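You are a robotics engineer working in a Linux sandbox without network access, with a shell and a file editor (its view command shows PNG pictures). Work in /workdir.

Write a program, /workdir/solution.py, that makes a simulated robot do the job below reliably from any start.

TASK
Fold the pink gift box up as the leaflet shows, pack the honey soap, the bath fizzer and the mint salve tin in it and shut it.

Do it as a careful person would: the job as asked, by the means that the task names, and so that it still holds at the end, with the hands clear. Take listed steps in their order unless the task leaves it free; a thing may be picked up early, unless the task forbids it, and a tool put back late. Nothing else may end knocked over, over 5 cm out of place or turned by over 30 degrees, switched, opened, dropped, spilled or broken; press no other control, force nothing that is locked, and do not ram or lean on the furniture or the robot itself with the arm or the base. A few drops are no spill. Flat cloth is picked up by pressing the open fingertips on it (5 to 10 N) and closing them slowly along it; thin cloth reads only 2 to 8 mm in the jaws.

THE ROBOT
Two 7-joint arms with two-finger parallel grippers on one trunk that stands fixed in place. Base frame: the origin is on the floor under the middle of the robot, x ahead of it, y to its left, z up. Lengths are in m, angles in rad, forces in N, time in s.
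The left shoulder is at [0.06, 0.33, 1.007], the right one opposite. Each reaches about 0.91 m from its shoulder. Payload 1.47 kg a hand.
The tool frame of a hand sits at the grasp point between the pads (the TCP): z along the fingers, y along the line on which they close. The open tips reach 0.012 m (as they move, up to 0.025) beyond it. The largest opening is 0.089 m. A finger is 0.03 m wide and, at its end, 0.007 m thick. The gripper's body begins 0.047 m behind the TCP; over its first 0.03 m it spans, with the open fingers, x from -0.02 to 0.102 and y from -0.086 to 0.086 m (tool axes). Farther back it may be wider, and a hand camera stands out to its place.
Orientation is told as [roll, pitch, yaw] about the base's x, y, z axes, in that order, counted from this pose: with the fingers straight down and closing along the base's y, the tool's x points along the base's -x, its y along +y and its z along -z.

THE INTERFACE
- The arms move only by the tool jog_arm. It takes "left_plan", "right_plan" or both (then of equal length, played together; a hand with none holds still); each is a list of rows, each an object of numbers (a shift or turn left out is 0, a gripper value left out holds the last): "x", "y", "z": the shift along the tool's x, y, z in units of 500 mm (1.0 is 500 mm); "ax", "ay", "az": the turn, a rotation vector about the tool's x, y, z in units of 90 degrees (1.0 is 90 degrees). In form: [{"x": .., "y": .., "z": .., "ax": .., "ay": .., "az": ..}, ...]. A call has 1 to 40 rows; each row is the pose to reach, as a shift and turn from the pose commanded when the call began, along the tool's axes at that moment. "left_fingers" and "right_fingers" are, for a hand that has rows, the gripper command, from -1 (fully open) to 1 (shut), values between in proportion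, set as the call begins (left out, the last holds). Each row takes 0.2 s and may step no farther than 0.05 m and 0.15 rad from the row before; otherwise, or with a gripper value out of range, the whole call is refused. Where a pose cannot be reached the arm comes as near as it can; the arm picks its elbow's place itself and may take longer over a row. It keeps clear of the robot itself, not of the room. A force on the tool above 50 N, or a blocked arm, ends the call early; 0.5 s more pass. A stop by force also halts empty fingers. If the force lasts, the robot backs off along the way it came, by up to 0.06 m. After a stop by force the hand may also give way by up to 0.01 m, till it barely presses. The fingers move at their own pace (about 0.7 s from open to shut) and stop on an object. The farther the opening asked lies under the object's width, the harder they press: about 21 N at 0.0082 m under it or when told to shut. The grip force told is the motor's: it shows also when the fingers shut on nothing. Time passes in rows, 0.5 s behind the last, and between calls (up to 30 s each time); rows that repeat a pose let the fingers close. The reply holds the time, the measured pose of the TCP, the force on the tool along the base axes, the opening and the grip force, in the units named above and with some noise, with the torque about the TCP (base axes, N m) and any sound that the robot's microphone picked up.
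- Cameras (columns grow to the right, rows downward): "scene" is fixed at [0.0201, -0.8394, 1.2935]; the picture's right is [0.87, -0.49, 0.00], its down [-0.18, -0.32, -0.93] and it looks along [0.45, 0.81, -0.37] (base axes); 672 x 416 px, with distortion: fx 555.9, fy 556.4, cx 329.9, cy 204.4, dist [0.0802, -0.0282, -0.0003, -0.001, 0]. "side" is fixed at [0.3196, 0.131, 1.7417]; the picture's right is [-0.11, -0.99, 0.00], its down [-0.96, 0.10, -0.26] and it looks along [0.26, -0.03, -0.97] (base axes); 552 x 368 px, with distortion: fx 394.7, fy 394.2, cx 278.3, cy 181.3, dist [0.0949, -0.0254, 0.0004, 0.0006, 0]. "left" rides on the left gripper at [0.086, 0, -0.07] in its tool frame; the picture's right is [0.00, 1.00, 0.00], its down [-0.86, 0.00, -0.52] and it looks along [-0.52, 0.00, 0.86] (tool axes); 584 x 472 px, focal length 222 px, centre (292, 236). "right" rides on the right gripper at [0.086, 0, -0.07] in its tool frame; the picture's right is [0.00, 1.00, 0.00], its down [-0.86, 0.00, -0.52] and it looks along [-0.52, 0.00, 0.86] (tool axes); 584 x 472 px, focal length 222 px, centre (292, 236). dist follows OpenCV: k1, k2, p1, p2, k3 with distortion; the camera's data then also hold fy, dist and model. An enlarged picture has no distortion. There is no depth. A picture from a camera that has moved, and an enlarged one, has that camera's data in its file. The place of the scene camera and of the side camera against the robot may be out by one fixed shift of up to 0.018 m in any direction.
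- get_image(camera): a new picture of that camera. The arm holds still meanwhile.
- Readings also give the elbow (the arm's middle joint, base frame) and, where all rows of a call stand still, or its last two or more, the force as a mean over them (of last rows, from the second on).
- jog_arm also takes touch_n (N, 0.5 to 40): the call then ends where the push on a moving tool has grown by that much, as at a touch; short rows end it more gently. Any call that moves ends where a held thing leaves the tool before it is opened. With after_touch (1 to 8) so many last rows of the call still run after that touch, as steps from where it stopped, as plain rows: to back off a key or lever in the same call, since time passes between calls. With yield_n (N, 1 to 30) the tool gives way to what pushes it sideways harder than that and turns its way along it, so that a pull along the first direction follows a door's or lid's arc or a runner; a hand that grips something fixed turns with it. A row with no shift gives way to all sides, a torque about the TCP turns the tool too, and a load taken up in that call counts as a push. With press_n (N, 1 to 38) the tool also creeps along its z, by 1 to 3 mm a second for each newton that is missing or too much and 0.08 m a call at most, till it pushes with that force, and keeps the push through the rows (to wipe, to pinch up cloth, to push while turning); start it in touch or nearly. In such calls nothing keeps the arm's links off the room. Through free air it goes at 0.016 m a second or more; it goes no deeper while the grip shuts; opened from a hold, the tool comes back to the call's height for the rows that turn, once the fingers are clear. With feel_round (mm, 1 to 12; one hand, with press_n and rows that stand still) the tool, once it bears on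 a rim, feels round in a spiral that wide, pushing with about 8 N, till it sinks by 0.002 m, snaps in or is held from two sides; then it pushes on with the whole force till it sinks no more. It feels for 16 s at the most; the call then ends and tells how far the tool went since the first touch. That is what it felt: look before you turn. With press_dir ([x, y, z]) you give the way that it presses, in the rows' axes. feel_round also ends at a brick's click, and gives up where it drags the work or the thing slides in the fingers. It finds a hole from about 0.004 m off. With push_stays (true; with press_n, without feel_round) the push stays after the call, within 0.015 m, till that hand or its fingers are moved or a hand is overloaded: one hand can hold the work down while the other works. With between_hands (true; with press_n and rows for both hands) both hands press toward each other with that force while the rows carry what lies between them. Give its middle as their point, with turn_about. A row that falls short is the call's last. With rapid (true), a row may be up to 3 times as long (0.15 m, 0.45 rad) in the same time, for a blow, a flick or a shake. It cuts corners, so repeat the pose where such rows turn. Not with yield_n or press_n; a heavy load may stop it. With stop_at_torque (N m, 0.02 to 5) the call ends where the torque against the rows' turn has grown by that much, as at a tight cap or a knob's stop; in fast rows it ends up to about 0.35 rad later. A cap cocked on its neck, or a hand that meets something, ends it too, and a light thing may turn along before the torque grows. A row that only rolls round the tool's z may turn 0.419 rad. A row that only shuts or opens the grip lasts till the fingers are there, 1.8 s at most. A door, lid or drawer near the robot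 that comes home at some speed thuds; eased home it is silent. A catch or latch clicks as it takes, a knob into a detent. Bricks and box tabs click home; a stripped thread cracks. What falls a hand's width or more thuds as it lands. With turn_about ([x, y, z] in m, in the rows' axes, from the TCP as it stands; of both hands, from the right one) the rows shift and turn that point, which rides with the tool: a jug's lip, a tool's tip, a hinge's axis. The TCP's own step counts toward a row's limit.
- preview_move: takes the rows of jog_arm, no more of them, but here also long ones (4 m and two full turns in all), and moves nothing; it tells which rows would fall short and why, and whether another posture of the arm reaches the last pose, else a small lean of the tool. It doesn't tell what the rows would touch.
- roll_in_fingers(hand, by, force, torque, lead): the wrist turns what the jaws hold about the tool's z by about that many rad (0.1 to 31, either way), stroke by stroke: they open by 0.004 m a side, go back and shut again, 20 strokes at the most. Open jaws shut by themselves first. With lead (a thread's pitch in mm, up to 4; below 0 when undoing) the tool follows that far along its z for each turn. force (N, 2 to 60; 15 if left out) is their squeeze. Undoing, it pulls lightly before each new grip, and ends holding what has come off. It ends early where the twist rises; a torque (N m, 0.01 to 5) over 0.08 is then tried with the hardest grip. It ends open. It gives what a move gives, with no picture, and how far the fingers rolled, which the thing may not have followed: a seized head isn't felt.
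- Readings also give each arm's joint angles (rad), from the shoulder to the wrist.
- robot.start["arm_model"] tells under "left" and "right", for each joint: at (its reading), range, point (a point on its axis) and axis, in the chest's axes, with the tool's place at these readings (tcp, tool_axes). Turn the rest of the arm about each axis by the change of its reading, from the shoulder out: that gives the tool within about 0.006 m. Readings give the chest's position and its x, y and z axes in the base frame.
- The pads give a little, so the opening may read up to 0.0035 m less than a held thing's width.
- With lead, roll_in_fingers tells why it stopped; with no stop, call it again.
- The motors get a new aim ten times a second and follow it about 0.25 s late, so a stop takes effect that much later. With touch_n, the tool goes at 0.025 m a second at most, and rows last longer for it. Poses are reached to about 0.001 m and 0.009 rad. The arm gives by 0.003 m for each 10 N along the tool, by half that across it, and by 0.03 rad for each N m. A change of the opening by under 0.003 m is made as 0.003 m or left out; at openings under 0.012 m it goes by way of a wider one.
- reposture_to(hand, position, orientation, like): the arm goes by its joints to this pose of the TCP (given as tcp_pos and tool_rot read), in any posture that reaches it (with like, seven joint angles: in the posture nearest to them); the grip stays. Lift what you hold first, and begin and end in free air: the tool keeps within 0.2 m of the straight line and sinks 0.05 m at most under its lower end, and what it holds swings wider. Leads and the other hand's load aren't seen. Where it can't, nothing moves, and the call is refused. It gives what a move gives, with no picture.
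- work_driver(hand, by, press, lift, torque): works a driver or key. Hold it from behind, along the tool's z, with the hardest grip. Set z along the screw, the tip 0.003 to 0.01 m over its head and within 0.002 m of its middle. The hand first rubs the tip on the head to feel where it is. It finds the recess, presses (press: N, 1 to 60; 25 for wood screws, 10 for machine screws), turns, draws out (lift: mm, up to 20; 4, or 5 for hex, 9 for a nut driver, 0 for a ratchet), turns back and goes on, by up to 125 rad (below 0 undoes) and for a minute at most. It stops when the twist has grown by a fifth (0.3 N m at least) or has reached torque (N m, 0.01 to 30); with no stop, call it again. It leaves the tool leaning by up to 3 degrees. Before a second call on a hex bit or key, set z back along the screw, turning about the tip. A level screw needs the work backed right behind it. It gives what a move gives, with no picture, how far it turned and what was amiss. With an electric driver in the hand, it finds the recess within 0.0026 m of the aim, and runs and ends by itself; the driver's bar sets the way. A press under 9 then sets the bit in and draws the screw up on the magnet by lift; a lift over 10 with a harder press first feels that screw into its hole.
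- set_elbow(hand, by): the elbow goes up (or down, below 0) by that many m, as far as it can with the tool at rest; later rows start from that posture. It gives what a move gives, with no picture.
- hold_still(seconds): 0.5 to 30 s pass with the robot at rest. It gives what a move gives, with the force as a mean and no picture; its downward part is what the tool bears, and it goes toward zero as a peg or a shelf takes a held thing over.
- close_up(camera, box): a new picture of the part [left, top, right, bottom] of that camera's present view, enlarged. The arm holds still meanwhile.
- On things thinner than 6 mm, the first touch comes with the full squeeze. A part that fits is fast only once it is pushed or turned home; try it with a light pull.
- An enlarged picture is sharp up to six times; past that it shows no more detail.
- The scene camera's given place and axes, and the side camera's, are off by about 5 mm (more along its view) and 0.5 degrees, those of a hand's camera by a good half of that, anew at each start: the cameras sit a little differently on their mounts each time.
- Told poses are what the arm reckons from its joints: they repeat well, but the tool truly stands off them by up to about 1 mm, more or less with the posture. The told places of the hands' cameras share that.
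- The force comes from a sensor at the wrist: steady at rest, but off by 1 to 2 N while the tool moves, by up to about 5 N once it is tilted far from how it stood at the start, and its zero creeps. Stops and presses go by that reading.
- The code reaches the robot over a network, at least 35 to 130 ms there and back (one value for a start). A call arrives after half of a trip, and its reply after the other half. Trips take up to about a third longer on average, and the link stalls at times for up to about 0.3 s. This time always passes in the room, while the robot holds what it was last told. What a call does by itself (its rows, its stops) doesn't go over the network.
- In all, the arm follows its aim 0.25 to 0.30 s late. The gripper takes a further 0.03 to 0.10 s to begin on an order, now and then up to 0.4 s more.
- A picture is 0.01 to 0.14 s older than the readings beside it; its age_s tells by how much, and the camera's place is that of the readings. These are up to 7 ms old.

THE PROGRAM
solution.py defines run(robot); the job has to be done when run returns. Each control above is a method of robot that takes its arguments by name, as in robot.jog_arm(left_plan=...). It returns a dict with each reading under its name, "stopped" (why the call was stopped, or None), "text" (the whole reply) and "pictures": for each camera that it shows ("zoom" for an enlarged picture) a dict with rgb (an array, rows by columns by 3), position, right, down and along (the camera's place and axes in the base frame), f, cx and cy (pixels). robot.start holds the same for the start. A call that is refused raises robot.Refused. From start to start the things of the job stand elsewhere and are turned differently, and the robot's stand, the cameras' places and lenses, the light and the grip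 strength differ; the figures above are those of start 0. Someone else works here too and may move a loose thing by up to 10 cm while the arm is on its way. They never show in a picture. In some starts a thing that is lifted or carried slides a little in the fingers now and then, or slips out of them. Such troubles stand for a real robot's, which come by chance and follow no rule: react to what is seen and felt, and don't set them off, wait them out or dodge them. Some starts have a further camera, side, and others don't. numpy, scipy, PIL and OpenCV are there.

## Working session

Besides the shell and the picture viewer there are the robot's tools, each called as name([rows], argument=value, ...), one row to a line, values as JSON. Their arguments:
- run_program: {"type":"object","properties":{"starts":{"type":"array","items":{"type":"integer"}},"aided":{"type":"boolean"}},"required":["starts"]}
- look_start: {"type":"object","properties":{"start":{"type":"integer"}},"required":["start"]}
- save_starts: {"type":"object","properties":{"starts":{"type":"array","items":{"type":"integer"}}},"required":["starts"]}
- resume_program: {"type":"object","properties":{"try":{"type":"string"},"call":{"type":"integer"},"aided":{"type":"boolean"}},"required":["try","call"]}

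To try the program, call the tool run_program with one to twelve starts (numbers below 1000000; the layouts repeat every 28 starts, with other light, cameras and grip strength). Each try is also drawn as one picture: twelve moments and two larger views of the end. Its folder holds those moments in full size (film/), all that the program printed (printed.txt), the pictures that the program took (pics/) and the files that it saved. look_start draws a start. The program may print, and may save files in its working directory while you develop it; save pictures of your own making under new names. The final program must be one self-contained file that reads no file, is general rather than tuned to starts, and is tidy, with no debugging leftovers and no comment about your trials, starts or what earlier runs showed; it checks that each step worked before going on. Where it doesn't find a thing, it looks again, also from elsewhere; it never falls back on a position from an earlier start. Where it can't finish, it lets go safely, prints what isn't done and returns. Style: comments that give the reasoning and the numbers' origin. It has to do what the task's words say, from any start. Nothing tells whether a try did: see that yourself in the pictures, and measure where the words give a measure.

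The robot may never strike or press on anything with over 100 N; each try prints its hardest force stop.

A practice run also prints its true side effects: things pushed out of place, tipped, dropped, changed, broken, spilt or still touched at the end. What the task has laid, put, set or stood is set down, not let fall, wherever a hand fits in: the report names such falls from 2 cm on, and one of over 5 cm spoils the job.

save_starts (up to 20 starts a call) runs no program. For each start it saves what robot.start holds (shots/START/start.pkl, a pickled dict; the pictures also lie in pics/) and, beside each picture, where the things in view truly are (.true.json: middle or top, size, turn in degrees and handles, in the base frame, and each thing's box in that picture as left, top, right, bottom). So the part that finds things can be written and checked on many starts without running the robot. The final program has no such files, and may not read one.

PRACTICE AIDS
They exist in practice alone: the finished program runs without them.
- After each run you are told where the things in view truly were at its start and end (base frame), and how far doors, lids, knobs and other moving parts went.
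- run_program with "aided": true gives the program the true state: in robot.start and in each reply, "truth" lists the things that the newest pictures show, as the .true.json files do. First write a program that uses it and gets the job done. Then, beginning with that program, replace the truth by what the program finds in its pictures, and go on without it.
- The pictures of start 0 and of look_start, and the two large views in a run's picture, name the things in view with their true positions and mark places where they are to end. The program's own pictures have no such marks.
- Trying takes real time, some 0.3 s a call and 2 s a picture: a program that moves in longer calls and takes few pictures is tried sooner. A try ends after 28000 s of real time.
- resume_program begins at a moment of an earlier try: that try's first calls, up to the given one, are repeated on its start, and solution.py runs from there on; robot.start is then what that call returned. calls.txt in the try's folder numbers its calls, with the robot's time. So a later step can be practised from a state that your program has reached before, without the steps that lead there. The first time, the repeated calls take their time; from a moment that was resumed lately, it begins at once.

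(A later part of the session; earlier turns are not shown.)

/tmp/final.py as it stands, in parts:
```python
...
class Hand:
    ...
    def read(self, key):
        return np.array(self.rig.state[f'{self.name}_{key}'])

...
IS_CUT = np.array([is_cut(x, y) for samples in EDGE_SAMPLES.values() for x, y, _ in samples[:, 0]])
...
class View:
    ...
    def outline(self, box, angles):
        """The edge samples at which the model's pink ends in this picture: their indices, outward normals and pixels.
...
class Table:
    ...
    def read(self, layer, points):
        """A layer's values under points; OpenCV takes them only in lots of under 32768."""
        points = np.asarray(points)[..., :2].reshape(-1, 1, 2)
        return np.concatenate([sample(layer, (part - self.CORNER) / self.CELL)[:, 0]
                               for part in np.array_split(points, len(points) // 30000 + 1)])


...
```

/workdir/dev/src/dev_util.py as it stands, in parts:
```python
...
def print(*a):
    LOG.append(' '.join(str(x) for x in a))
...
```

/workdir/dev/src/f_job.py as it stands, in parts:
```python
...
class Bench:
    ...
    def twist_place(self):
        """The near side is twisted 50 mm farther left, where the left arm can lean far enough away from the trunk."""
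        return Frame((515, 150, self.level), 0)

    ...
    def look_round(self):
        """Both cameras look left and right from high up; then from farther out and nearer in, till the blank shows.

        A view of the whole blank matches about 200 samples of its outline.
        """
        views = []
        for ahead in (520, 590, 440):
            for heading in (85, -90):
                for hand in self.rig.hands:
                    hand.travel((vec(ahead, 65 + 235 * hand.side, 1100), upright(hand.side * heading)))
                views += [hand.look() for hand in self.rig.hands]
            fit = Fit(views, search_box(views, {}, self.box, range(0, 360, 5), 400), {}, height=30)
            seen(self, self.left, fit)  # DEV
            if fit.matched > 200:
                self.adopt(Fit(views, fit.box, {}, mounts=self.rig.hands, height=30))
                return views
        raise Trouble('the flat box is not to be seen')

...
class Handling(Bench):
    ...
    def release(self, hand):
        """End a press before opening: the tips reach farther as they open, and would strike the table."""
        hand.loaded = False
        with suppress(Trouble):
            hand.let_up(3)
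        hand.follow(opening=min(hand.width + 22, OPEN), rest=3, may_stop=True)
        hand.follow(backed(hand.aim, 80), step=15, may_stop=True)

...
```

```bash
                         -side * X, -side * end * Y)

        self.take(hand, grip, opening, 'ear', [grip(70)])
        self.work_on(ear)
        self.crease(hand, grip, start, 146, 10)
        self.let_go(hand)
        self.angles[ear] = 87
        self.locate(hand)
        check(self.angles[ear] > 72, 'an ear does not stay in')
        self.angles[ear], self.unsure = 87, ()
        self.locked.add(ear)

    def front_ears(self):
        """The left hand holds the box by the flat back wall, since the ears swing far over the base."""
        self.fetch(self.station)
        self.hold_base(self.left, 1, 20, offset=100)
        for side in (1, -1):
            self.fold_ear(self.right, side, -1)
        self.right.travel(self.box.pose((0, -160, 140), tool(-Z, X)))
        self.left.let_up(15)
        self.rig.clicks = 0

    def astride(self, inner, lean, width, x=0):
        """The right hand across the front wall, by its fingertip on the box's side, and leaning away from the box."""
        rot = tool(Y * sind(lean) - Z * cosd(lean), X)
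        return self.box.pose((x, *inner), rot, fingertip(rot, Y, width))

    def curl_front(self, hand):
        """Lift the far edge of the front's three panels, and sweep them upright from below so that they stay curled.

        Friction can't lift all three at once; the first lift bends them at the rim, 53.6 mm from the edge.
        """
        at = self.edge_lift(hand, 'front', vec(0, -130.6, 0), -Y, 53.6, 38, 46, X)
        hand.follow(*[at(np.interp(a, (8, 30), (98, 95)) * cosd(a) - WALL, 98 * sind(a) - 11 - a / 7)
                      for a in range(8, 93, 4)], step=4)
        rep(self, hand, 'arc')  # DEV
        self.rig.wait(5)
        hand.follow(at(-10, 74), at(36, 62), at(60, 62), at(60, 110), step=12)
        rep(self, hand, 'free')  # DEV
        self.angles |= CURLED

    def roll_over(self, hand):
        """One fingertip rolls the inner half over the ears, while the other holds the outer half upright."""
        def spread(*steps):
            """Each step gives the places of both tips, from which the hand's lean and opening follow."""
            for inner, outer in steps:
                span = vec(*inner) - outer
                width, lean = np.linalg.norm(span), np.degrees(np.arctan2(span[1], span[0]))
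                hand.follow(self.astride(inner, lean, width), step=3, swing=4, opening=width)
            rep(self, hand, 'rolled', fingertip(hand.aim[1], Y, hand.width))  # DEV

        hand.follow(self.astride((-175, 110), 45, 50), opening=50)
        hand.follow(*[self.astride(p, 45, 50) for p in ((-175, 60), (-146, 62), (-114, 80))], step=8)
        self.angles |= HALF_ROLLED
        # The crease that yields first stays the weaker one. If that is the inner half's, the tabs end up hanging over
        # their slots. So the tip first presses only 15 mm from the top of the wall, which bends the rim's crease.
        spread(((-92, 74), (-114, 44)), ((-76, 66), (-93, 40)), ((-71, 61), (-84, 37)), ((-68, 56), (-83, 32)),
               ((-66, 51), (-83, 27)), ((-66, 47), (-83, 23)))
        self.rig.wait(8)
        # Then it goes out to 40 mm from the rim, near the tabs, and swings the inner half down.
        spread(((-58, 50), (-83, 27)), ((-38, 46), (-83, 32)), ((-38, 32), (-83, 28)), ((-46, 20), (-83, 20)),
               ((-52, 15), (-83, 15)), ((-58, 11), (-83, 11)))
        self.rig.wait(4)
        # Squeezed and drawn outward, the two halves close up to 10 mm. The tabs then stand over their slots.
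        for y, width in ((-63, 20), (-68, 15), (-73, 0), (-77, 0), (-81, 0), (-85, 0)):
            hand.follow(self.astride((y, 10), 0, max(width, 10)), step=3, opening=width, rest=3)
            if hand.width < 10.5:
                break
        rep(self, hand, 'squeezed', fingertip(hand.aim[1], Y, hand.width))  # DEV
        hand.press(30)  # enough for both tabs at once
        rep(self, hand, f'clicks {self.rig.clicks}', fingertip(hand.aim[1], Y, hand.width))  # DEV
        hand.let_up(0)
        hand.grip(30)
        hand.let_up(60)
        # A press on the rim with shut fingers levels it, and seats a tab that isn't home yet.
        hand.follow(self.astride((-78, 75), 0, 0), opening=0, rest=3)
        hand.follow(self.astride((-78, 57), 0, 0))
        hand.press(18)
        rep(self, hand, f'clicks {self.rig.clicks}', (0, 0, tip_reach(0)))  # DEV
        hand.let_up(50)

    def front_wall(self):
        """Each of the two tabs clicks as it goes home. That locks the front wall, and the sides by their ears."""
        hand = self.right
        if self.rig.clicks < 2:
            self.fetch(self.station)
            hand.travel(self.box.pose((0, -190, 140), tool(-Z, X)))
            self.hold_base(self.left, 1, 34)
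            if self.angles.get('front', 0) < 18:
                self.curl_front(hand)
            self.locate(hand)
            check(self.angles['front'] > 14, 'the front wall does not stay curled')
            self.roll_over(hand)
            self.leave_base(self.left, 1)
        check(self.rig.clicks >= 2, 'the tabs of the front wall did not click home')
        self.locked |= {*CURLED, *SIDE.values()}
        self.angles |= dict.fromkeys(self.locked, 90)
        self.unsure = ()

    def back_ears(self):
        """The right hand holds the box down by its rim, leaning out of the left one's way."""
        hand = self.right
        self.fetch(self.station)
        hand.travel(raised(self.front_grip(), 85))
        self.locate(hand)
        hand.follow(self.astride((-78, 100), 40, 0, 30), opening=0)
        hand.approach(self.astride((-78, 60), 40, 0, 30))
        hand.press(12)
        rep(self, hand, 'rim', (0, 0, tip_reach(0)))  # DEV
        for side in (1, -1):
            self.fold_ear(self.left, side, 1)
        hand.let_up(40)

    # The back wall, the wings and the flap. All through these the right hand holds the box by its front wall.

    def flap_grip(self, back, lid=0, angle=0, box=None):
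        return pinch(box or self.box, {'back': back, 'lid': lid, 'flap': angle}, 'flap', (0, 300), -Y, X)

    def view_lid(self, part):
        """The back wall creeps under the lid's weight, so it is measured before each pinch, from above the part."""
        self.work_on('back', part)
        x = 82 * part[1] if part in WING.values() else 0
        self.left.travel(self.box.pose((x, 190, 280), upright(90)), height=self.level + 220)
        self.locate(self.left)

    def back_wall(self):
        """Tip the box by 15 degrees, which lifts the flap 100 mm off the table, and raise the wall by the flap.

        The wall's crease has the longest lever, so it alone yields. Its ears stop it at square, and it springs back
        to about 37 degrees until the lid is shut.
        """
        left, right = self.left, self.right
        self.carry_by_front(self.station)
        self.work_on('back')
        tipped = [self.box.tipped(vec(0, -83, 0), angle) for angle in (0, 5, 10, 15)]
        box, start = tipped[-1], self.angles['back']
        try:
            right.follow(*[self.front_grip(frame) for frame in tipped[1:]], swing=3)
            rep(self, right, 'tipped')  # DEV
            grip = self.flap_grip(start - 2, -1, 0, box)  # the lid sags by that much
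            left.travel(backed(grip, 60), [grip], height=self.level + 130)
            left.grip(50)
            left.approach(grip)
            self.clamp(left, 'flap')
            # A pull of 2 mm keeps the creases in between straight.
            left.follow(*[backed(self.flap_grip(a, box=box), 2) for a in np.linspace(start, 90, 19)[1:]], step=12)
            self.rig.wait(10)
            rep(self, left, 'raised')  # DEV
            left.follow(*[self.flap_grip(a, box=box) for a in range(85, 45, -5)], step=15)
        finally:  # the box must be level again before the right hand may let go of it
            self.let_go(left)
            right.follow(*[self.front_grip(frame) for frame in tipped[-2::-1]], swing=3)
        rep(self, right, 'level')  # DEV
        self.angles |= {'back': 37, 'lid': 0}
        self.view_lid('flap')
        check(self.angles['back'] > 28, 'the back wall does not stay up')

    def crease_on_lid(self, name, grip, opening, back, angle, before=None):
        """Pinch a part of the lid and crease it, with the wall lowered to back if the arm's reach needs that."""
        self.work_on('back', name)
        hand, start, hung = self.left, self.angles[name], self.angles['back']
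        back = min(back, hung)
        before = before or backed(grip(hung, start), 60)
        hand.travel(before, [grip(hung, start), grip(back, (start + angle) / 2)], height=self.level + 210)
        hand.grip(opening)
        hand.approach(grip(hung, start))
        self.clamp(hand, 'lid')
        hand.follow(*[grip(b, start) for b in np.linspace(hung, back, 4)[1:]], step=15)
        self.crease(hand, lambda a: grip(back, a), start, angle, 10 if angle > 130 else 6)
        self.let_go(hand)
        self.angles |= {name: at_rest(angle), 'back': min(back + 2, hung)}
        self.view_lid(name)

    def wing_grip(self, side, slant):
        """A function of the wall's and the wing's angles. slant is the angle between the fingers and the crease."""
        way = -Y * cosd(slant) - side * X * sind(slant)
        return lambda back, angle: pinch(self.box, self.angles | {'back': back, WING[side]: angle}, WING[side],
                                         (side * 114.5, 240), way, -side * X)

    def lid_parts(self):
        """The wings have to rest square to slide into the box, which takes two grips.

        A flat wing can be reached only along its crease, and that way the hand meets the lid beyond 120 degrees. Once
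        it stands, it is pinched from its edge and twisted on to 150. The flap is left springy, at about 70 degrees,
        since only its rubbing on the front wall keeps the lid shut.
        """
        if not self.right.loaded:
            self.carry_by_front(self.station)
            self.view_lid(self.unsure[-1])
        self.angles = dict.fromkeys(WING.values(), 0) | self.angles
        for side in (1, -1):
            if self.angles[WING[side]] < 58:
                before = backed(self.wing_grip(side, 8)(self.angles['back'], self.angles[WING[side]]), 60)
                self.crease_on_lid(WING[side], self.wing_grip(side, 18), 60, 90, 120, before)
                check(self.angles[WING[side]] > 58, 'a wing does not stay up')
        for side in (-1, 1, -1, 1):
            if self.angles[WING[side]] < 82:
                self.crease_on_lid(WING[side], self.wing_grip(side, 68), 40, 25, 150)
        check(min(self.angles[wing] for wing in WING.values()) > 75, 'a wing does not stay up')
        if self.angles['flap'] < 55:
            self.crease_on_lid('flap', lambda back, angle: self.flap_grip(back, self.angles['lid'], angle), 60, 20, 122)
        check(self.angles['flap'] > 55, 'the flap does not stay up')
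        self.carry_by_front(self.last_place)
        self.let_go(self.right, 100)
        self.unsure = ()

    # Packing.

    def is_packed(self, good):
        """Whether a good lies inside, leaves 5 mm or more for the wings and the flap, and is off the other berths."""
        x, y, _ = self.box.local(good.solid(good.frame)[0]).T
        return abs(x).max() < 77 and y.min() > -65 and y.max() < 80 and all(
            good.overlap(good.frame, other, other.in_berth(self.box)) < 80 for other in self.goods if other is not good)

    def look_into_box(self):
        """A good counts as packed only while it is seen there."""
        self.over_box(self.right)
        view = self.locate(self.right)
        for good in self.goods:
            frame = good.find([view], self.level)
            good.frame = frame or (self.hunt(good) if self.is_packed(good) else good.frame)
            print(good.name[:5], self.box.local(good.frame.origin)[:2], f'{good.share:.2f}', self.is_packed(good))  # DEV

    def pack(self):
        """A good that lies amiss in the box comes first, since it may be on another's berth."""
        self.fetch(self.last_place)
        self.withdraw(self.left)
        for _ in range(7):
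            self.look_into_box()
            waiting = [good for good in self.goods if not self.is_packed(good)]
            if not waiting:
                return
            good = min(waiting, key=lambda g: abs(self.box.local(g.frame.origin)).max() > HALF_X)
            self.pick(good)
            if good.hold[1] > 15:  # a hand that leans farther doesn't fit in the box
                self.put_aside()
                self.pick(good)
            self.set_down(good.in_berth(self.box))
        raise Trouble('the goods do not stay in their places in the box')

    # Shutting. The left hand brings the lid down, and the right one tucks the flap in behind the front wall.

    def lid_hand(self, spot, lean, width=OPEN):
        """The left hand, leaning in from behind the box, by its leading fingertip."""
        rot = tool(-Y * sind(lean) - Z * cosd(lean), X)
        return self.box.pose((0, *spot), rot, fingertip(rot, -Y, width))

    def on_lid(self, ajar, gap=0):
        """The leading tip on a lid that is ajar by so many degrees.

        From 33 degrees down, the open hand spans the lid's crease: its other finger stands gap behind the back wall,
        which would otherwise give way. reach is the tip's distance from that crease.
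        """
        lean = min(40, ajar + 7)
        reach = (OPEN * cosd(lean) - MID - gap) / cosd(ajar) if ajar <= 33 else np.interp(ajar, (33, 80), (73, 95))
        clear = MID + 6.3 * max(0, sind(ajar - lean))
        return self.lid_hand((HALF_Y - reach * cosd(ajar) + clear * sind(ajar),
                              MID + WALL + reach * sind(ajar) + clear * cosd(ajar)), lean)

    def tucker(self, y, z):
        """The shut right hand by its tips' upper edge, leaning 55 degrees so that its body stays clear of the lid."""
        rot = tool(Y * sind(55) - Z * cosd(55), X)
        return self.box.pose((0, y, z), rot, (0, 6.3 * np.sign(rot[2, 1]), tip_reach(0)))

    def swing_lid(self, hand):
        """Get under the lid and swing it up. The fingers stay shut till there is room to open them above the table."""
        hand.follow(self.lid_hand((325, 25), 40, 0), opening=0)
        for width, angles in ((0, range(8, 33, 4)), (OPEN, range(48, 89, 4))):
            hand.grip(width)
            hand.follow(*[self.lid_hand((HALF_Y + 5 + r * cosd(a), MID + r * sind(a)), 40, width)
                          for a in angles for r in [np.interp(a, (32, 65, 88), (185, 178, 145))]], step=12)
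            rep(self, hand, 'arc')  # DEV
        hand.follow(*[self.on_lid(a, 5) for a in (80, 75, 70, 60, 55, 50, 45, 40, 35)], step=6)

    def right_back_wall(self, hand):
        """For a lid that has sprung open again, with both of its creases bent.

        A push on the lid would then land the wings on the back ears. So the wall is pushed upright first, and the
        leading finger is spread over the lid from there.
        """
        hand.follow(self.lid_hand((150, 63), 50, 30), opening=30, step=20)
        hand.follow(self.lid_hand((66, 63), 50, 30), step=5)
        rep(self, hand, 'wall')  # DEV
        for width, lean, height in ((45, 47, 39), (60, 44, 38), (75, 42, 37), (OPEN, 40, 36)):
            tip = 86 - width * cosd(lean), height + width * sind(lean)
            hand.follow(self.lid_hand(tip, lean, width), opening=width, step=4)
            rep(self, hand, 'spread')  # DEV

    def is_shut(self):
        """Look from above, and leave both hands clear.

        The lid has to be level within 6 degrees. The pink must also fill the shut box's shape and no more, since an
        open box has much the same outline; a lid that stands open makes up over half of that area.
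        """
        self.withdraw(self.right)
        self.over_box(self.left, 0, 240)
        view = self.locate(self.left)
        self.withdraw(self.left)
        print('mismatch', view.mismatch(self.box, self.angles | SHUT), self.angles['back'] + self.angles['lid'])  # DEV
        return self.angles['back'] + self.angles['lid'] > 174 and view.mismatch(self.box, self.angles | SHUT) < 0.02

    def shut_lid(self):
        left, right = self.left, self.right
        if 'lid' in self.unsure and self.is_shut():
            return
        self.fetch(self.last_place)
        self.withdraw(left)
        right.travel(self.box.pose((0, -90, 150), tool(-Z, X)))
        self.locate(right)
        # The right hand backs the front wall, or bending the lid's crease would slide the box away.
        right.sweep(self.tucker(-130, 110), opening=0)
        right.follow(self.tucker(-100, 45), self.tucker(-84, 40), step=12)
        left.travel(self.lid_hand((325, 150), 40, 0), height=self.level + 240)
        self.work_on('lid')
        if self.angles['lid'] > 20:
            self.right_back_wall(left)
        else:
            self.swing_lid(left)
        # At 22 degrees the flap's edge hangs 20 mm above the rim. Pushing it in slides the box onto the left hand's
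        # rear finger, which closes the 5 mm gap.
        left.follow(*[self.on_lid(a, 5) for a in (32, 27, 22)], step=6)
        rep(self, left, 'ajar')  # DEV
        right.follow(self.tucker(-105, 45), self.tucker(-108, 88), self.tucker(-88, 89), step=10)
        self.box = Frame(self.box.point((0, 5, 0)), self.box.yaw)
        right.follow(self.tucker(-80, 86), self.tucker(-72, 83), self.tucker(-63, 80), step=3)
        rep(self, right, 'pushed')  # DEV
        # Both go down together until the flap is 15 mm into the box.
        for ajar, y, z in ((19, -63, 72), (16, -64, 66), (13, -67, 65), (10, -70, 65)):
            left.follow(self.on_lid(ajar), step=3)
            right.follow(self.tucker(y, z), step=3)
            rep(self, right, f'down {ajar} L{left.force}')  # DEV
        right.follow(self.tucker(-100, 70), self.tucker(-140, 110), step=10)
        # The lid has no stop and no catch. It is brought level by position, as a press would push it into the box.
        for ajar in (6, 2, 0):
            left.follow(self.on_lid(ajar, 1), step=2)
            rep(self, left, f'home {ajar}')  # DEV
        self.rig.wait(5)
        left.let_up(10)
        left.shift(165 * Z)
        rep(self, left, 'up')  # DEV
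        self.angles |= SHUT
        check(self.is_shut(), 'the lid does not stay shut')
EOF
cat > dev/run_final.py <<'EOF'


def run(robot):
    job = Job(robot)
    steps = job.steps()
    for done, (step, _) in enumerate(steps):
        if not job.do(step):
            print('Not done: ' + '; '.join(words for _, words in steps[done:]) + '.')
            return
    print('The box is folded, packed and shut.')
EOF
cat > dev/final.py <<'EOF'
# builds the final solution.py: sources without the DEV lines, plus the plain run()
import glob,ast,re,builtins,sys
src=''.join(open(f).read() for f in sorted(glob.glob('/workdir/dev/src/[a-z]_*.py')))+open('/workdir/dev/run_final.py').read()
src=''.join(l for l in src.splitlines(True) if not l.rstrip().endswith('# DEV'))
tree=ast.parse(src); L=src.split('\n')
for i,l in enumerate(L,1):
    if len(l)>120 or l!=l.rstrip(): print('LONG/WS',i,len(l),l[:70])
    if re.search(r'\b(trial|tried|tries|run \d|DEV|debug|earlier|layout|truth)',l,re.I): print('WORD',i,l.strip())
loads={n.id for n in ast.walk(tree) if isinstance(n,ast.Name) and isinstance(n.ctx,ast.Load)}
attrs={n.attr for n in ast.walk(tree) if isinstance(n,ast.Attribute) and isinstance(n.ctx,ast.Load)}
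stores={n.id for n in ast.walk(tree) if isinstance(n,ast.Name) and isinstance(n.ctx,ast.Store)}
defs={n.name for n in ast.walk(tree) if isinstance(n,(ast.FunctionDef,ast.ClassDef))}
args={n.arg for n in ast.walk(tree) if isinstance(n,ast.arg)}
imps={(a.asname or a.name) for n in ast.walk(tree) if isinstance(n,(ast.Import,ast.ImportFrom)) for a in n.names}
exc={n.name for n in ast.walk(tree) if isinstance(n,ast.ExceptHandler)}
astores={n.attr for n in ast.walk(tree) if isinstance(n,ast.Attribute) and isinstance(n.ctx,ast.Store)}
print('undefined',loads-stores-defs-args-imps-exc-set(dir(builtins)))
print('unused',(stores|defs|imps|args)-loads-attrs); print('attrs never read',astores-attrs)
print('self attrs never set',{n.attr for n in ast.walk(tree) if isinstance(n,ast.Attribute) and isinstance(n.value,ast.Name) and n.value.id=='self'}-astores-defs-stores)
open(sys.argv[1] if len(sys.argv)>1 else '/workdir/solution.py','w').write(src); print(len(L),'lines')
EOF
python3 dev/final.py /tmp/final.py
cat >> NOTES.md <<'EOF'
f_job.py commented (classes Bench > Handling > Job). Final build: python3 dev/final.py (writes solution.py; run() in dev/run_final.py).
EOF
```

```text
WORD 386 for earlier in poses[-2::-1]:
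WORD 387 posture = self.chain.solve(earlier, posture, relax=5)[0]
WORD 974 Their other likely shapes are tried as well. A panel seen edge-on against pink shows nothing either way, so
undefined set()
unused {'_', 'run'}
attrs never read set()
self attrs never set set()
1933 lines
```

```bash
cd /workdir && python3 - <<'EOF'
p='dev/src/f_job.py'; s=open(p).read()
def sub(a,b):
    global s
    assert s.count(a)==1,a
    s=s.replace(a,b)
sub('''"""End a press before opening: the tips reach farther as they open, and would strike the table."""''','''"""A press is ended before the fingers open, or the hand would slide down the card and strike the table."""''')
sub('''"""The near side is twisted 50 mm farther left, where the left arm can lean far enough away from the trunk."""''','''"""Twisting the near side lays the hand over, away from the robot. 50 mm farther left, that is within reach."""''')
sub('''"""Whether a good lies inside, leaves 5 mm or more for the wings and the flap, and is off the other berths."""''','''"""Whether a good lies inside, 8 mm from the walls that take the wings and the flap, and off other berths."""''')
sub('''"""The left hand holds the box by the flat back wall, since the ears swing far over the base."""''','''"""The left hand holds the box by its flat back wall, which leaves the right one room over the base."""''')
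sub('''"""Pinch a part of the lid and crease it, with the wall lowered to back if the arm's reach needs that."""''','''"""Pinch a part of the lid and crease it. Lowering the wall to back first brings a long twist within reach."""''')
sub('''        # At 22 degrees the flap's edge hangs 20 mm above the rim. Pushing it in slides the box onto the left hand's
        # rear finger, which closes the 5 mm gap.''','''        # At 22 degrees the flap's edge hangs before the rim and 25 mm above it. Pushing it in slides the box onto the
        # left hand's rear finger, which closes the 5 mm gap.''')
sub('''Their other likely shapes are tried as well. A panel''','''Their other likely shapes are fitted too. A panel''')
open(p,'w').write(s)
EOF
for d in runs/053*; do grep -m1 " see4 " $d/log.txt; done
cat > dev/astdiff.py <<'EOF'
import ast,glob,difflib,sys
def funcs(src):
    src=''.join(l for l in src.splitlines(True) if not l.rstrip().endswith('# DEV'))
    t=ast.parse(src); out={}
    def add(n,pre=''):
        if isinstance(n,ast.ClassDef):
            for m in n.body: add(m,('Job' if n.name in('Bench','Handling') else n.name)+'.')
        elif isinstance(n,ast.Expr): pass
        else:
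            for f in ast.walk(n):
                if isinstance(f,ast.FunctionDef) and ast.get_docstring(f): f.body=f.body[1:]
            k=pre+(n.name if isinstance(n,ast.FunctionDef) else ast.unparse(n).split('=')[0].strip())
            out[k]=out.get(k,'')+ast.unparse(n)+'\n'
    for n in t.body: add(n)
    return out
rd=lambda d:''.join(open(f).read() for f in sorted(glob.glob(d+'/[a-z]_*.py')))
a,b=funcs(rd(sys.argv[1])),funcs(rd('dev/src'))
for k in sorted(set(a)|set(b)):
    if a.get(k)!=b.get(k):
        print('##',k)
        for l in difflib.unified_diff(a.get(k,'').split('\n'),b.get(k,'').split('\n'),n=0,lineterm=''):
            if l[:2] not in('--','++','@@'): print(l[0],l[1:].strip()[:190])
EOF
python3 dev/astdiff.py dev/bak/src_059
```

```text
8 see4 l 593 0.75 err -1.6,2.9,-0.1 
8 see4 l 769 0.97 err -2.1,-0.2,-0.0 
8 see4 l 682 0.83 err 0.1,-0.9,-0.8 
8 see4 l 552 0.74 err 1.0,2.2,-0.1 
8 see4 l 708 0.93 err 0.3,-2.7,0.4 
8 see4 l 594 0.74 err 4.4,-0.2,0.5 
8 see4 l 580 0.76 err -1.1,-1.3,0.1 
8 see4 l 683 0.93 err -0.7,0.3,0.4 
8 see4 l 700 0.93 err 0.5,-2.2,-0.1 
8 see4 l 458 0.59 err -1.8,-0.1,-1.4 
8 see4 l 696 0.90 err 0.5,-0.9,-0.0 
8 see4 l 440 0.62 err -1.6,-4.0,0.2 
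## CURLED
+ CURLED = {'front': 25, 'rim': 26, 'inner': 12}
## CURLED, HALF_ROLLED
- CURLED, HALF_ROLLED = ({'front': 25, 'rim': 26, 'inner': 12}, {'front': 52, 'rim': 48, 'inner': 55})
## Chain.posture
- tries = [self.solve(pose, np.r_[self.REST[:6], roll]) for roll in (-2.0, 0.0, 2.0)]
- return min(tries, key=lambda t: t[1] + self.WEIGHT @ (t[0] - self.REST) ** 2)
+ found = [self.solve(pose, np.r_[self.REST[:6], roll]) for roll in (-2.0, 0.0, 2.0)]
+ return min(found, key=lambda f: f[1] + self.WEIGHT @ (f[0] - self.REST) ** 2)
## EAR_Y
+ EAR_Y = 78.2
## EAR_Y, RIM
- EAR_Y, RIM = (78.2, 6.7)
## Fit.__init__
- def __init__(self, views, box, angles, loose=None, mounts=(), height=0.01, reaches=(16, 12, 8, 5, 3, 3)):
+ def __init__(self, views, box, angles, loose=None, mounts=(), height=0.01):
- for reach in reaches:
- nudged = [state + 0.1 * e for e in np.eye(len(state))]
- points = [edges(*model(s))[0] for s in [state] + nudged]
+ for reach in (16, 12, 8, 5, 3, 3):
+ states = [state] + [state + 0.1 * e for e in np.eye(len(state))]
+ points = [edges(*model(s))[0] for s in states]
- moved = np.array([view.project(p[index], mount(s, view.hand)) for p, s in zip(points, [state] + nudged)])
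+ moved = np.array([view.project(p[index], mount(s, view.hand)) for p, s in zip(points, states)])
- misses.append(view.steps(pixels, normals, reach))
+ misses.append(view.pink_ends(pixels, normals, reach))
- left = abs(misses - rows @ step)
- self.matched = int(np.sum(left < 2))
+ errors = abs(misses - rows @ step)
+ self.matched = int(np.sum(errors < 2))
- self.share = np.sum(left < 4) / len(found) if self.matched >= 25 else 0.0
+ self.share = np.sum(errors < 4) / len(found) if self.matched >= 25 else 0.0
## GIVE
- GIVE = 0.6
## Good.find
- rim = view.cast(view.rays(cv2.convexHull(blob)[:, 0]), height + self.size[2] / 2)
+ rim = view.on_level(view.rays(cv2.convexHull(blob)[:, 0]), height + self.size[2] / 2)
## HALF_ROLLED
+ HALF_ROLLED = {'front': 52, 'rim': 48, 'inner': 55}
## HALF_X, HALF_Y
+ HALF_X, HALF_Y = (86.5, 81.5)
## HALF_X, HALF_Y, WALL, MID
- HALF_X, HALF_Y, WALL, MID = (86.5, 81.5, 49.1, 1.5)
## Hand.GIVE
+ GIVE = 0.6
## Hand.follow
- options[f'{self.name}_fingers'] = float(np.clip(1 - opening / 44.45, -1, 1))
+ options[f'{self.name}_fingers'] = float(np.clip(1 - 2 * opening / OPEN, -1, 1))
## Hand.let_up
- def let_up(self, by=15.0):
- self.shift((by + GIVE * max(self.force[2], 0)) * Z)
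+ def let_up(self, by):
+ self.shift((by + self.GIVE * max(self.force[2], 0)) * Z)
## Hand.look
- view = View(self, self.rig.call('get_image', camera=self.name)['pictures'][self.name])
- return view
+ picture = self.rig.call('get_image', camera=self.name)['pictures'][self.name]
+ return View(self, picture)
## IS_CUT
- IS_CUT = np.array([sum((cv2.pointPolygonTest(np.float32(panel[3]), (x, y), True) > -0.2 for panel in PANELS.values())) == 1 for samples in EDGE_SAMPLES.values() for x, y, _ in samples[:, 0]]
+ IS_CUT = np.array([is_cut(x, y) for samples in EDGE_SAMPLES.values() for x, y, _ in samples[:, 0]])
## IS_PINK
+ IS_PINK = 0.11
## Job.__init__
- self.goods, self.carried = (goods(), None)
+ self.goods, self.table = (the_goods(), None)
- self.table = self.to_work = self.plan = None
+ def __init__(self, robot):
+ super().__init__(robot)
+ self.carried = self.to_work = None
+ def __init__(self, robot):
+ super().__init__(robot)
+ self.plan = None
## Job.astride
- return self.box.pose((x, *inner), rot, finger(rot, Y, width))
+ return self.box.pose((x, *inner), rot, fingertip(rot, Y, width))
## Job.edge_lift
- newtons, rot = (13, tool(-out * sind(5) - Z * cosd(5), camera))
- tip = finger(rot, out, 40)
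+ newtons = 13
+ rot = tool(-out * sind(5) - Z * cosd(5), camera)
+ tip = fingertip(rot, out, 40)
- for attempt in range(4):
+ for _ in range(4):
- reach -= 3.3 * np.tan(np.arcsin((height() + MID) / length)) + np.clip((newtons - push()) / 2.5, -1.5, 1.5)
+ slope = np.tan(np.arcsin((height() + MID) / length))
+ reach -= 3.3 * slope + np.clip((newtons - push()) / 2.5, -1.5, 1.5)
## Job.front_grip
- return (box or self.box).pose((0, -78.2, 20), tool(-Z, X), (0, 0, tip_reach(10)))
+ return (box or self.box).pose((0, -EAR_Y, 20), tool(-Z, X), (0, 0, tip_reach(10)))
## Job.holding
- rot = turn(Z, np.clip(np.clip(askew, -15, 25) - askew, -25, 25)) @ tool(vec(0, -end * sind(33), -cosd(33)), end * Y)
+ leaning = tool(vec(0, -end * sind(33), -cosd(33)), end * Y)
+ rot = turn(Z, np.clip(np.clip(askew, -15, 25) - askew, -25, 25)) @ leaning
## Job.is_shut
+ self.withdraw(self.left)
## Job.leave_base
- hand.follow(*[(hand.aim[0] + self.box.rot @ vec(0, end * y, z), hand.aim[1]) for y, z in ((60, 90), (140, 140))])
+ p, rot = hand.aim
+ hand.follow(*[(p + self.box.rot @ vec(0, end * y, z), rot) for y, z in ((60, 90), (140, 140))])
## Job.lid_hand
- return self.box.pose((0, *spot), rot, finger(rot, -Y, width))
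+ return self.box.pose((0, *spot), rot, fingertip(rot, -Y, width))
## Job.pack
- for attempt in range(7):
+ for _ in range(7):
## Job.pick
- for attempt in range(6):
+ for _ in range(6):
- if np.linalg.norm(good.frame.origin - expected.origin) > 15 or abs(turned) > 15 or hand.aim[0][2] > hover[0][2] + 5:
+ hunted = hand.aim[0][2] > hover[0][2] + 5
+ if np.linalg.norm(good.frame.origin - expected.origin) > 15 or abs(turned) > 15 or hunted:
## Job.shut_lid
+ self.work_on('lid')
## Job.steps
- return [(self.survey, 'find the box and the goods'), (self.lay_out, 'lay the box out'), (self.calibrate, 'check the cameras against the box'), (self.first_side, 'fold up the first side'), (s
+ return [(self.survey, 'find the box and the goods'), (self.lay_out, 'lay the box out'), (self.calibrate, 'check the cameras against the box'), (self.first_side, 'fold up the first side'), (s
## Job.swing_lid
- self.work_on('lid')
## MID
+ MID = 1.5
## Refusal.pass
- pass
## Trouble.pass
- pass
## View.cast
- def cast(self, rays, height):
- return self.eye + rays * (height - self.eye[2]) / np.minimum(rays[:, 2:], -0.001)
## View.mismatch
- pink = (self.pink > 0.11) & self.clear
+ pink = (self.pink > IS_PINK) & self.clear
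## View.on_level
+ def on_level(self, rays, height):
+ return self.eye + rays * (height - self.eye[2]) / np.minimum(rays[:, 2:], -0.001)
## View.outline
- along = self.project(points + ways) - self.project(points)
+ middle = self.project(points)
+ along = self.project(points + ways) - middle
- thick = abs(np.sum((self.project(points + MID * faces) - self.project(points)) * across, axis=1))
+ thick = abs(np.sum((self.project(points + MID * faces) - middle) * across, axis=1))
- to_front = np.sum((self.project(points + MID * faces * front) - self.project(points)) * across, axis=1)
+ to_front = np.sum((self.project(points + MID * faces * front) - middle) * across, axis=1)
- for normals, offset in ((across, np.where(IS_CUT, to_front, thick)), (-across, np.where(IS_CUT, -to_front, thick))):
- for offset, allowed in ((offset, shown), (-offset, shown & IS_CUT & (offset > 1.5))):
- pixels = self.project(points) + normals * offset[:, None]
+ for sign in (1, -1):
+ normals, ends = (sign * across, np.where(IS_CUT, sign * to_front, thick))
+ for offset, allowed in ((ends, shown), (-ends, shown & IS_CUT & (ends > 1.5))):
+ pixels = middle + normals * offset[:, None]
- keep = allowed & (sample(np.uint8(pink), line, cv2.INTER_NEAREST) == (1, 1, 0, 0)).all(axis=1)
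- keep &= sample(np.uint8(self.clear), line, cv2.INTER_NEAREST).all(axis=1)
- found.append((np.flatnonzero(keep), normals[keep], pixels[keep]))
+ usable = allowed & (sample(np.uint8(pink), line, cv2.INTER_NEAREST) == (1, 1, 0, 0)).all(axis=1)
+ usable &= sample(np.uint8(self.clear), line, cv2.INTER_NEAREST).all(axis=1)
+ found.append((np.flatnonzero(usable), normals[usable], pixels[usable]))
## View.pink_ends
+ def pink_ends(self, pixels, normals, reach):
+ offsets = np.arange(-reach - 4, reach + 4.1, 0.5)
+ line = pixels[:, None] + normals[:, None] * offsets[:, None]
+ windows = np.lib.stride_tricks.sliding_window_view(sample(self.pink, line), 17, axis=1)
+ inside, outside = (windows[..., :5].mean(-1), windows[..., 12:].mean(-1))
+ sharp = windows[..., 4:8].mean(-1) - windows[..., 9:13].mean(-1)
+ sharp = np.where((inside > 0.12) & (outside < 0.09), sharp - 0.03 * abs(offsets[8:-8]) / reach, 0)
+ pick = (np.arange(len(pixels)), sharp.argmax(axis=1))
+ share = (windows[pick][:, 3:14].mean(-1) - outside[pick]) / np.maximum(inside[pick] - outside[pick], 0.01)
+ return np.where(sharp[pick] > 0.04, offsets[8 + pick[1]] + 5.5 * (share - 0.5), np.nan)
## View.plain_patches
- count, labels = cv2.connectedComponents(cv2.morphologyEx(np.uint8(plain), cv2.MORPH_OPEN, np.ones((3, 3))))
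+ labels = cv2.connectedComponents(cv2.morphologyEx(np.uint8(plain), cv2.MORPH_OPEN, np.ones((3, 3))))[1]
## View.steps
- def steps(self, pixels, normals, reach):
- offsets = np.arange(-reach - 4, reach + 4.1, 0.5)
- line = pixels[:, None] + normals[:, None] * offsets[:, None]
- windows = np.lib.stride_tricks.sliding_window_view(sample(self.pink, line), 17, axis=1)
- inside, outside = (windows[..., :5].mean(-1), windows[..., 12:].mean(-1))
- sharp = windows[..., 4:8].mean(-1) - windows[..., 9:13].mean(-1)
- sharp = np.where((inside > 0.12) & (outside < 0.09), sharp - 0.03 * abs(offsets[8:-8]) / reach, 0)
- pick = (np.arange(len(pixels)), sharp.argmax(axis=1))
- share = (windows[pick][:, 3:14].mean(-1) - outside[pick]) / np.maximum(inside[pick] - outside[pick], 0.01)
- return np.where(sharp[pick] > 0.04, offsets[8 + pick[1]] + 5.5 * (share - 0.5), np.nan)
## WALL
+ WALL = 49.1
## cut_panels
+ side = [(HALF_X, -EAR_Y), (135.7, -EAR_Y), (135.7, EAR_Y), (HALF_X, EAR_Y)]
+ front_ear = [(90, -EAR_Y), (134.2, -EAR_Y), (134.2, -116.5), (124.5, -137.5), (90, -137.5)]
+ back_ear = [(89.5, EAR_Y), (133.5, EAR_Y), (133.5, 116), (124, 135.5), (89.5, 135.5)]
- for name, parent, crease, out, outline in (('side', 'base', s * HALF_X * X, s * X, [(HALF_X, -EAR_Y), (135.7, -EAR_Y), (135.7, EAR_Y), (HALF_X, EAR_Y)]), ('front ear', ('side', s), -EAR_Y * 
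- panels[name, s] = (parent, crease, out, [(s * x, y) for x, y in outline])
+ for name, parent, crease, out, outline in ((SIDE[s], 'base', s * HALF_X * X, s * X, side), (FRONT_EAR[s], SIDE[s], -EAR_Y * Y, -Y, front_ear), (BACK_EAR[s], SIDE[s], EAR_Y * Y, Y, back_ear),
+ panels[name] = (parent, crease, out, [(s * x, y) for x, y in outline])
## finger
- def finger(rot, toward, width):
- return vec(0, np.sign(rot[:, 1] @ toward) * width / 2, tip_reach(width))
## fingertip
+ def fingertip(rot, toward, width):
+ return vec(0, np.sign(rot[:, 1] @ toward) * width / 2, tip_reach(width))
## goods
- def goods():
- return [Good('honey soap', (75, 46, 20), -76, 0.3, (-36, 0)), Good('mint salve tin', (47, 47, 19), -127, 0.15, (35, 31)), Good('bath fizzer', (50, 50, 20), 57, 0.2, (35, -26))]
## hand_points
- def hand_points(pose, width, spacing=8):
+ def hand_points(pose, width, spacing):
## is_cut
+ def is_cut(x, y):
+ return sum((cv2.pointPolygonTest(np.float32(panel[3]), (x, y), True) > -0.2 for panel in PANELS.values())) == 1
## likely_shapes
- return [SHUT] + [{'back': back, 'lid': lid, 'flap': flap} for back, lid, flap in ((20, 0, 70), (37, 0, 70), (50, 0, 70), (50, 25, 70), (50, 48, 70), (70, 55, 70), (85, 65, 70), (88, 78, 90),
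+ sprung = ((20, 0, 70), (37, 0, 70), (50, 0, 70), (50, 25, 70), (50, 48, 70), (70, 55, 70), (85, 65, 70), (88, 78, 90), (88, 85, 20))
+ return [dict(zip(SHUT, angles)) for angles in sprung] + [SHUT]
## match
- best = (-np.inf, near)
+ best = (-np.inf, near, 0)
- for view, seen in zip(views, evidence):
+ for view, colour in zip(views, evidence):
- fill_hull(shadow, (view.cast(solid - view.eye, height) - near.origin)[:, :2] / cell + half)
- score += cv2.matchTemplate(seen, np.float32(shadow + 0.5 * (shadow - 1.0 * grown(shadow, 7))), cv2.TM_CCORR)
+ fill_hull(shadow, (view.on_level(solid - view.eye, height) - near.origin)[:, :2] / cell + half)
+ template = np.float32(shadow + 0.5 * (shadow - 1.0 * grown(shadow, 7)))
+ score += cv2.matchTemplate(colour, template, cv2.TM_CCORR)
## pinch
- return box.pose(rot @ vec(*spot, MID) + shift, rot @ tool(way, camera), (0, 0, tip_reach(3)))
+ return box.pose(rot @ vec(*spot, MID) + shift, rot @ tool(way, camera), (0, 0, tip_reach(2 * MID)))
## search_box
- return match(views, [v.pink > 0.11 for v in views], lambda f: slabs(f, angles), near, yaws, radius, 4.0, 400)[0]
+ masks = [view.pink > IS_PINK for view in views]
+ return match(views, masks, lambda frame: slabs(frame, angles), near, yaws, radius, 4.0, 400)[0]
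## the_goods
+ def the_goods():
+ return [Good('honey soap', (75, 46, 20), -76, 0.3, (-36, 0)), Good('mint salve tin', (47, 47, 19), -127, 0.15, (35, 31)), Good('bath fizzer', (50, 50, 20), 57, 0.2, (35, -26))]
```

```bash
cd /workdir && python3 - <<'EOF'
p='dev/src/f_job.py'; s=open(p).read()
a='''        A view of the whole blank matches about 200 samples of its outline.'''
assert a in s
s=s.replace(a,'''        Its outline has some 400 samples; half as many, from all views together, leave no doubt about it.''')
open(p,'w').write(s)
EOF
python3 dev/final.py && python3 -c "
import solution as S
print(S.IS_CUT.sum(), len(S.IS_CUT))" && rm -rf __pycache__ && cp -r dev/src dev/bak/src_060
```

```text
WORD 386 for earlier in poses[-2::-1]:
WORD 387 posture = self.chain.solve(earlier, posture, relax=5)[0]
undefined set()
unused {'run', '_'}
attrs never read set()
self attrs never set set()
1933 lines
386 1075
```

run_program(starts=[100,113])

```text
start 100: the program ran to its end; ended at 1012 s after 482 calls; force stops 0; side effects: none; picture: runs/060_start100/film.png
truly, at the start (base frame, m): pink gift box middle [0.566, 0.139, 0.741], turned 12.0 degrees; honey soap middle [0.52, -0.14, 0.75], turned 80.0 degrees; pink gift box inside top [0.566, 0.141, 0.743], turned 12.0 degrees; bath fizzer middle [0.673, -0.241, 0.75], turned -62.0 degrees; mint salve tin middle [0.627, -0.12, 0.749], turned 15.0 degrees; pink gift box back wall middle [0.544, 0.243, 0.741], turned to -0.0 degrees (shut 90.0, open 0.0); pink gift box left side middle [0.457, 0.117, 0.741], turned to 0.0 degrees (shut 90.0, open 0.0); pink gift box left back ear middle [0.436, 0.22, 0.741], turned to 0.0 degrees (shut 90.0, open 0.0); pink gift box front wall middle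 [0.588, 0.035, 0.741], turned to -0.0 degrees (shut 90.0, open 0.0); pink gift box right side middle [0.675, 0.162, 0.741], turned to 0.0 degrees (shut 90.0, open 0.0); pink gift box right back ear middle [0.653, 0.266, 0.741], turned to 0.0 degrees (shut 90.0, open 0.0); pink gift box lid middle [0.524, 0.342, 0.741], turned to 0.0 degrees (shut 90.0, open 0.0); pink gift box left front ear middle [0.479, 0.011, 0.741], turned to -0.0 degrees (shut 90.0, open 0.0); pink gift box left lid wing middle [0.424, 0.325, 0.741], turned to 0.0 degrees (shut 90.0, open 0.0); pink gift box wall top middle [0.594, 0.008, 0.741], turned to -0.0 degrees (shut 90.0, open 0.0); pink gift box inner wall middle [0.599, -0.019, 0.741], turned to 0.0 degrees (shut 90.0, open 0.0)
truly, at the end (base frame, m): pink gift box middle [0.517, 0.1, 0.741], turned 0.0 degrees; honey soap middle [0.481, 0.099, 0.753], turned 89.0 degrees; pink gift box inside top [0.517, 0.102, 0.743], turned 0.0 degrees; bath fizzer middle [0.551, 0.073, 0.753], turned -3.0 degrees; mint salve tin middle [0.552, 0.132, 0.753], turned 74.0 degrees; pink gift box left back ear middle [0.458, 0.179, 0.766], turned to 89.4 degrees (shut 90.0, open 0.0); pink gift box back wall middle [0.518, 0.183, 0.766], turned to 87.4 degrees (shut 90.0, open 0.0); pink gift box right back ear middle [0.577, 0.179, 0.766], turned to 89.4 degrees (shut 90.0, open 0.0); pink gift box lid middle [0.517, 0.108, 0.791], turned to 92.3 degrees (shut 90.0, open 0.0); pink gift box left lid wing middle [0.435, 0.105, 0.772], turned to 88.2 degrees (shut 90.0, open 0.0); pink gift box left side middle [0.431, 0.101, 0.766], turned to 89.2 degrees (shut 90.0, open 0.0); pink gift box right lid wing middle [0.6, 0.104, 0.772], turned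 to 87.7 degrees (shut 90.0, open 0.0); pink gift box wall top middle [0.517, 0.022, 0.791], turned to 87.8 degrees (shut 90.0, open 0.0); pink gift box left front ear middle [0.459, 0.022, 0.766], turned to 89.6 degrees (shut 90.0, open 0.0); pink gift box right side middle [0.604, 0.1, 0.766], turned to 89.2 degrees (shut 90.0, open 0.0); pink gift box front wall middle [0.517, 0.019, 0.766], turned to 89.4 degrees (shut 90.0, open 0.0)
truly, parts that move: pink gift box back wall turns from 90 (shut) to 0 (open) degrees: -0 at the start, -1.9 to 90.5 on the way, 87.4 at the end; pink gift box left side turns from 90 (shut) to 0 (open) degrees: 0 at the start, 0 to 146.5 on the way, 89.2 at the end; pink gift box left back ear turns from 90 (shut) to 0 (open) degrees: 0 at the start, -24.6 to 145.1 on the way, 89.4 at the end; pink gift box front wall turns from 90 (shut) to 0 (open) degrees: -0 at the start, -0 to 90.6 on the way, 89.4 at the end; pink gift box right side turns from 90 (shut) to 0 (open) degrees: 0 at the start, 0 to 146.2 on the way, 89.2 at the end; pink gift box right back ear turns from 90 (shut) to 0 (open) degrees: 0 at the start, -23.8 to 145.6 on the way, 89.4 at the end; pink gift box lid turns from 90 (shut) to 0 (open) degrees: 0 at the start, -2.6 to 92.3 on the way, 92.3 at the end; pink gift box left front ear turns from 90 (shut) to 0 (open) degrees: -0 at the start, -24.2 to 146.5 on the way, 89.6 at the end
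The box is folded, packed and shut.

start 113: the program ran to its end; ended at 1017 s after 476 calls; force stops 0; side effects: none; picture: runs/060_start113/film.png
truly, at the start (base frame, m): pink gift box middle [0.523, 0.028, 0.741], turned 48.0 degrees; honey soap middle [0.464, -0.256, 0.75], turned 178.0 degrees; pink gift box inside top [0.521, 0.029, 0.743], turned 48.0 degrees; bath fizzer middle [0.59, -0.232, 0.75], turned 134.0 degrees; mint salve tin middle [0.558, -0.333, 0.749], turned -94.0 degrees; pink gift box back wall middle [0.444, 0.1, 0.741], turned to -0.0 degrees (shut 90.0, open 0.0); pink gift box left back ear middle [0.37, 0.018, 0.741], turned to 0.0 degrees (shut 90.0, open 0.0); pink gift box lid middle [0.37, 0.168, 0.741], turned to -0.0 degrees (shut 90.0, open 0.0); pink gift box left lid wing middle [0.299, 0.096, 0.741], turned to 0.0 degrees (shut 90.0, open 0.0); pink gift box left front ear middle [0.527, -0.126, 0.741], turned to -0.0 degrees (shut 90.0, open 0.0); pink gift box left side middle [0.448, -0.054, 0.741], turned to 0.0 degrees (shut 90.0, open 0.0); pink gift box right lid wing middle [0.435, 0.245, 0.741], turned to 0.0 degrees (shut 90.0, open 0.0); pink gift box lid flap middle [0.298, 0.233, 0.741], turned to 0.0 degrees (shut 90.0, open 0.0); pink gift box right back ear middle [0.519, 0.181, 0.741], turned to 0.0 degrees (shut 90.0, open 0.0); pink gift box right side middle [0.598, 0.11, 0.741], turned to -0.0 degrees (shut 90.0, open 0.0); pink gift box front wall middle [0.601, -0.044, 0.741], turned to -0.0 degrees (shut 90.0, open 0.0)
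truly, at the end (base frame, m): pink gift box middle [0.515, 0.103, 0.741], turned 0.0 degrees; honey soap middle [0.479, 0.099, 0.753], turned -90.0 degrees; bath fizzer middle [0.552, 0.075, 0.753], turned -166.0 degrees; mint salve tin middle [0.551, 0.133, 0.753], turned -33.0 degrees; pink gift box left back ear middle [0.456, 0.182, 0.766], turned to 89.4 degrees (shut 90.0, open 0.0); pink gift box back wall middle [0.515, 0.186, 0.766], turned to 87.4 degrees (shut 90.0, open 0.0); pink gift box right back ear middle [0.574, 0.182, 0.766], turned to 89.4 degrees (shut 90.0, open 0.0); pink gift box lid middle [0.515, 0.11, 0.791], turned to 92.1 degrees (shut 90.0, open 0.0); pink gift box left lid wing middle [0.432, 0.107, 0.772], turned to 88.4 degrees (shut 90.0, open 0.0); pink gift box left side middle [0.428, 0.103, 0.766], turned to 89.2 degrees (shut 90.0, open 0.0); pink gift box right lid wing middle [0.598, 0.107, 0.772], turned to 87.8 degrees (shut 90.0, open 0.0); pink gift box wall top middle [0.515, 0.025, 0.791], turned to 88.0 degrees (shut 90.0, open 0.0); pink gift box right side middle [0.602, 0.103, 0.766], turned to 89.2 degrees (shut 90.0, open 0.0); pink gift box left front ear middle [0.457, 0.025, 0.766], turned to 89.6 degrees (shut 90.0, open 0.0); pink gift box front wall middle [0.515, 0.021, 0.766], turned to 89.4 degrees (shut 90.0, open 0.0)
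truly, parts that move: pink gift box back wall turns from 90 (shut) to 0 (open) degrees: -0 at the start, -1.8 to 90.5 on the way, 87.4 at the end; pink gift box left back ear turns from 90 (shut) to 0 (open) degrees: 0 at the start, -24.2 to 146.7 on the way, 89.4 at the end; pink gift box lid turns from 90 (shut) to 0 (open) degrees: -0 at the start, -2.6 to 92.1 on the way, 92.1 at the end; pink gift box left lid wing turns from 90 (shut) to 0 (open) degrees: 0 at the start, 0 to 148.8 on the way, 88.4 at the end; pink gift box left front ear turns from 90 (shut) to 0 (open) degrees: -0 at the start, -23.8 to 145.7 on the way, 89.6 at the end; pink gift box left side turns from 90 (shut) to 0 (open) degrees: 0 at the start, 0 to 146.4 on the way, 89.2 at the end; pink gift box right lid wing turns from 90 (shut) to 0 (open) degrees: 0 at the start, 0 to 147.4 on the way, 87.8 at the end; pink gift box lid flap turns from 90 (shut) to 0 (open) degrees: 0 at the start, -2.3 to 121.6 on the way, 87.5 at the end
The box is folded, packed and shut.
```

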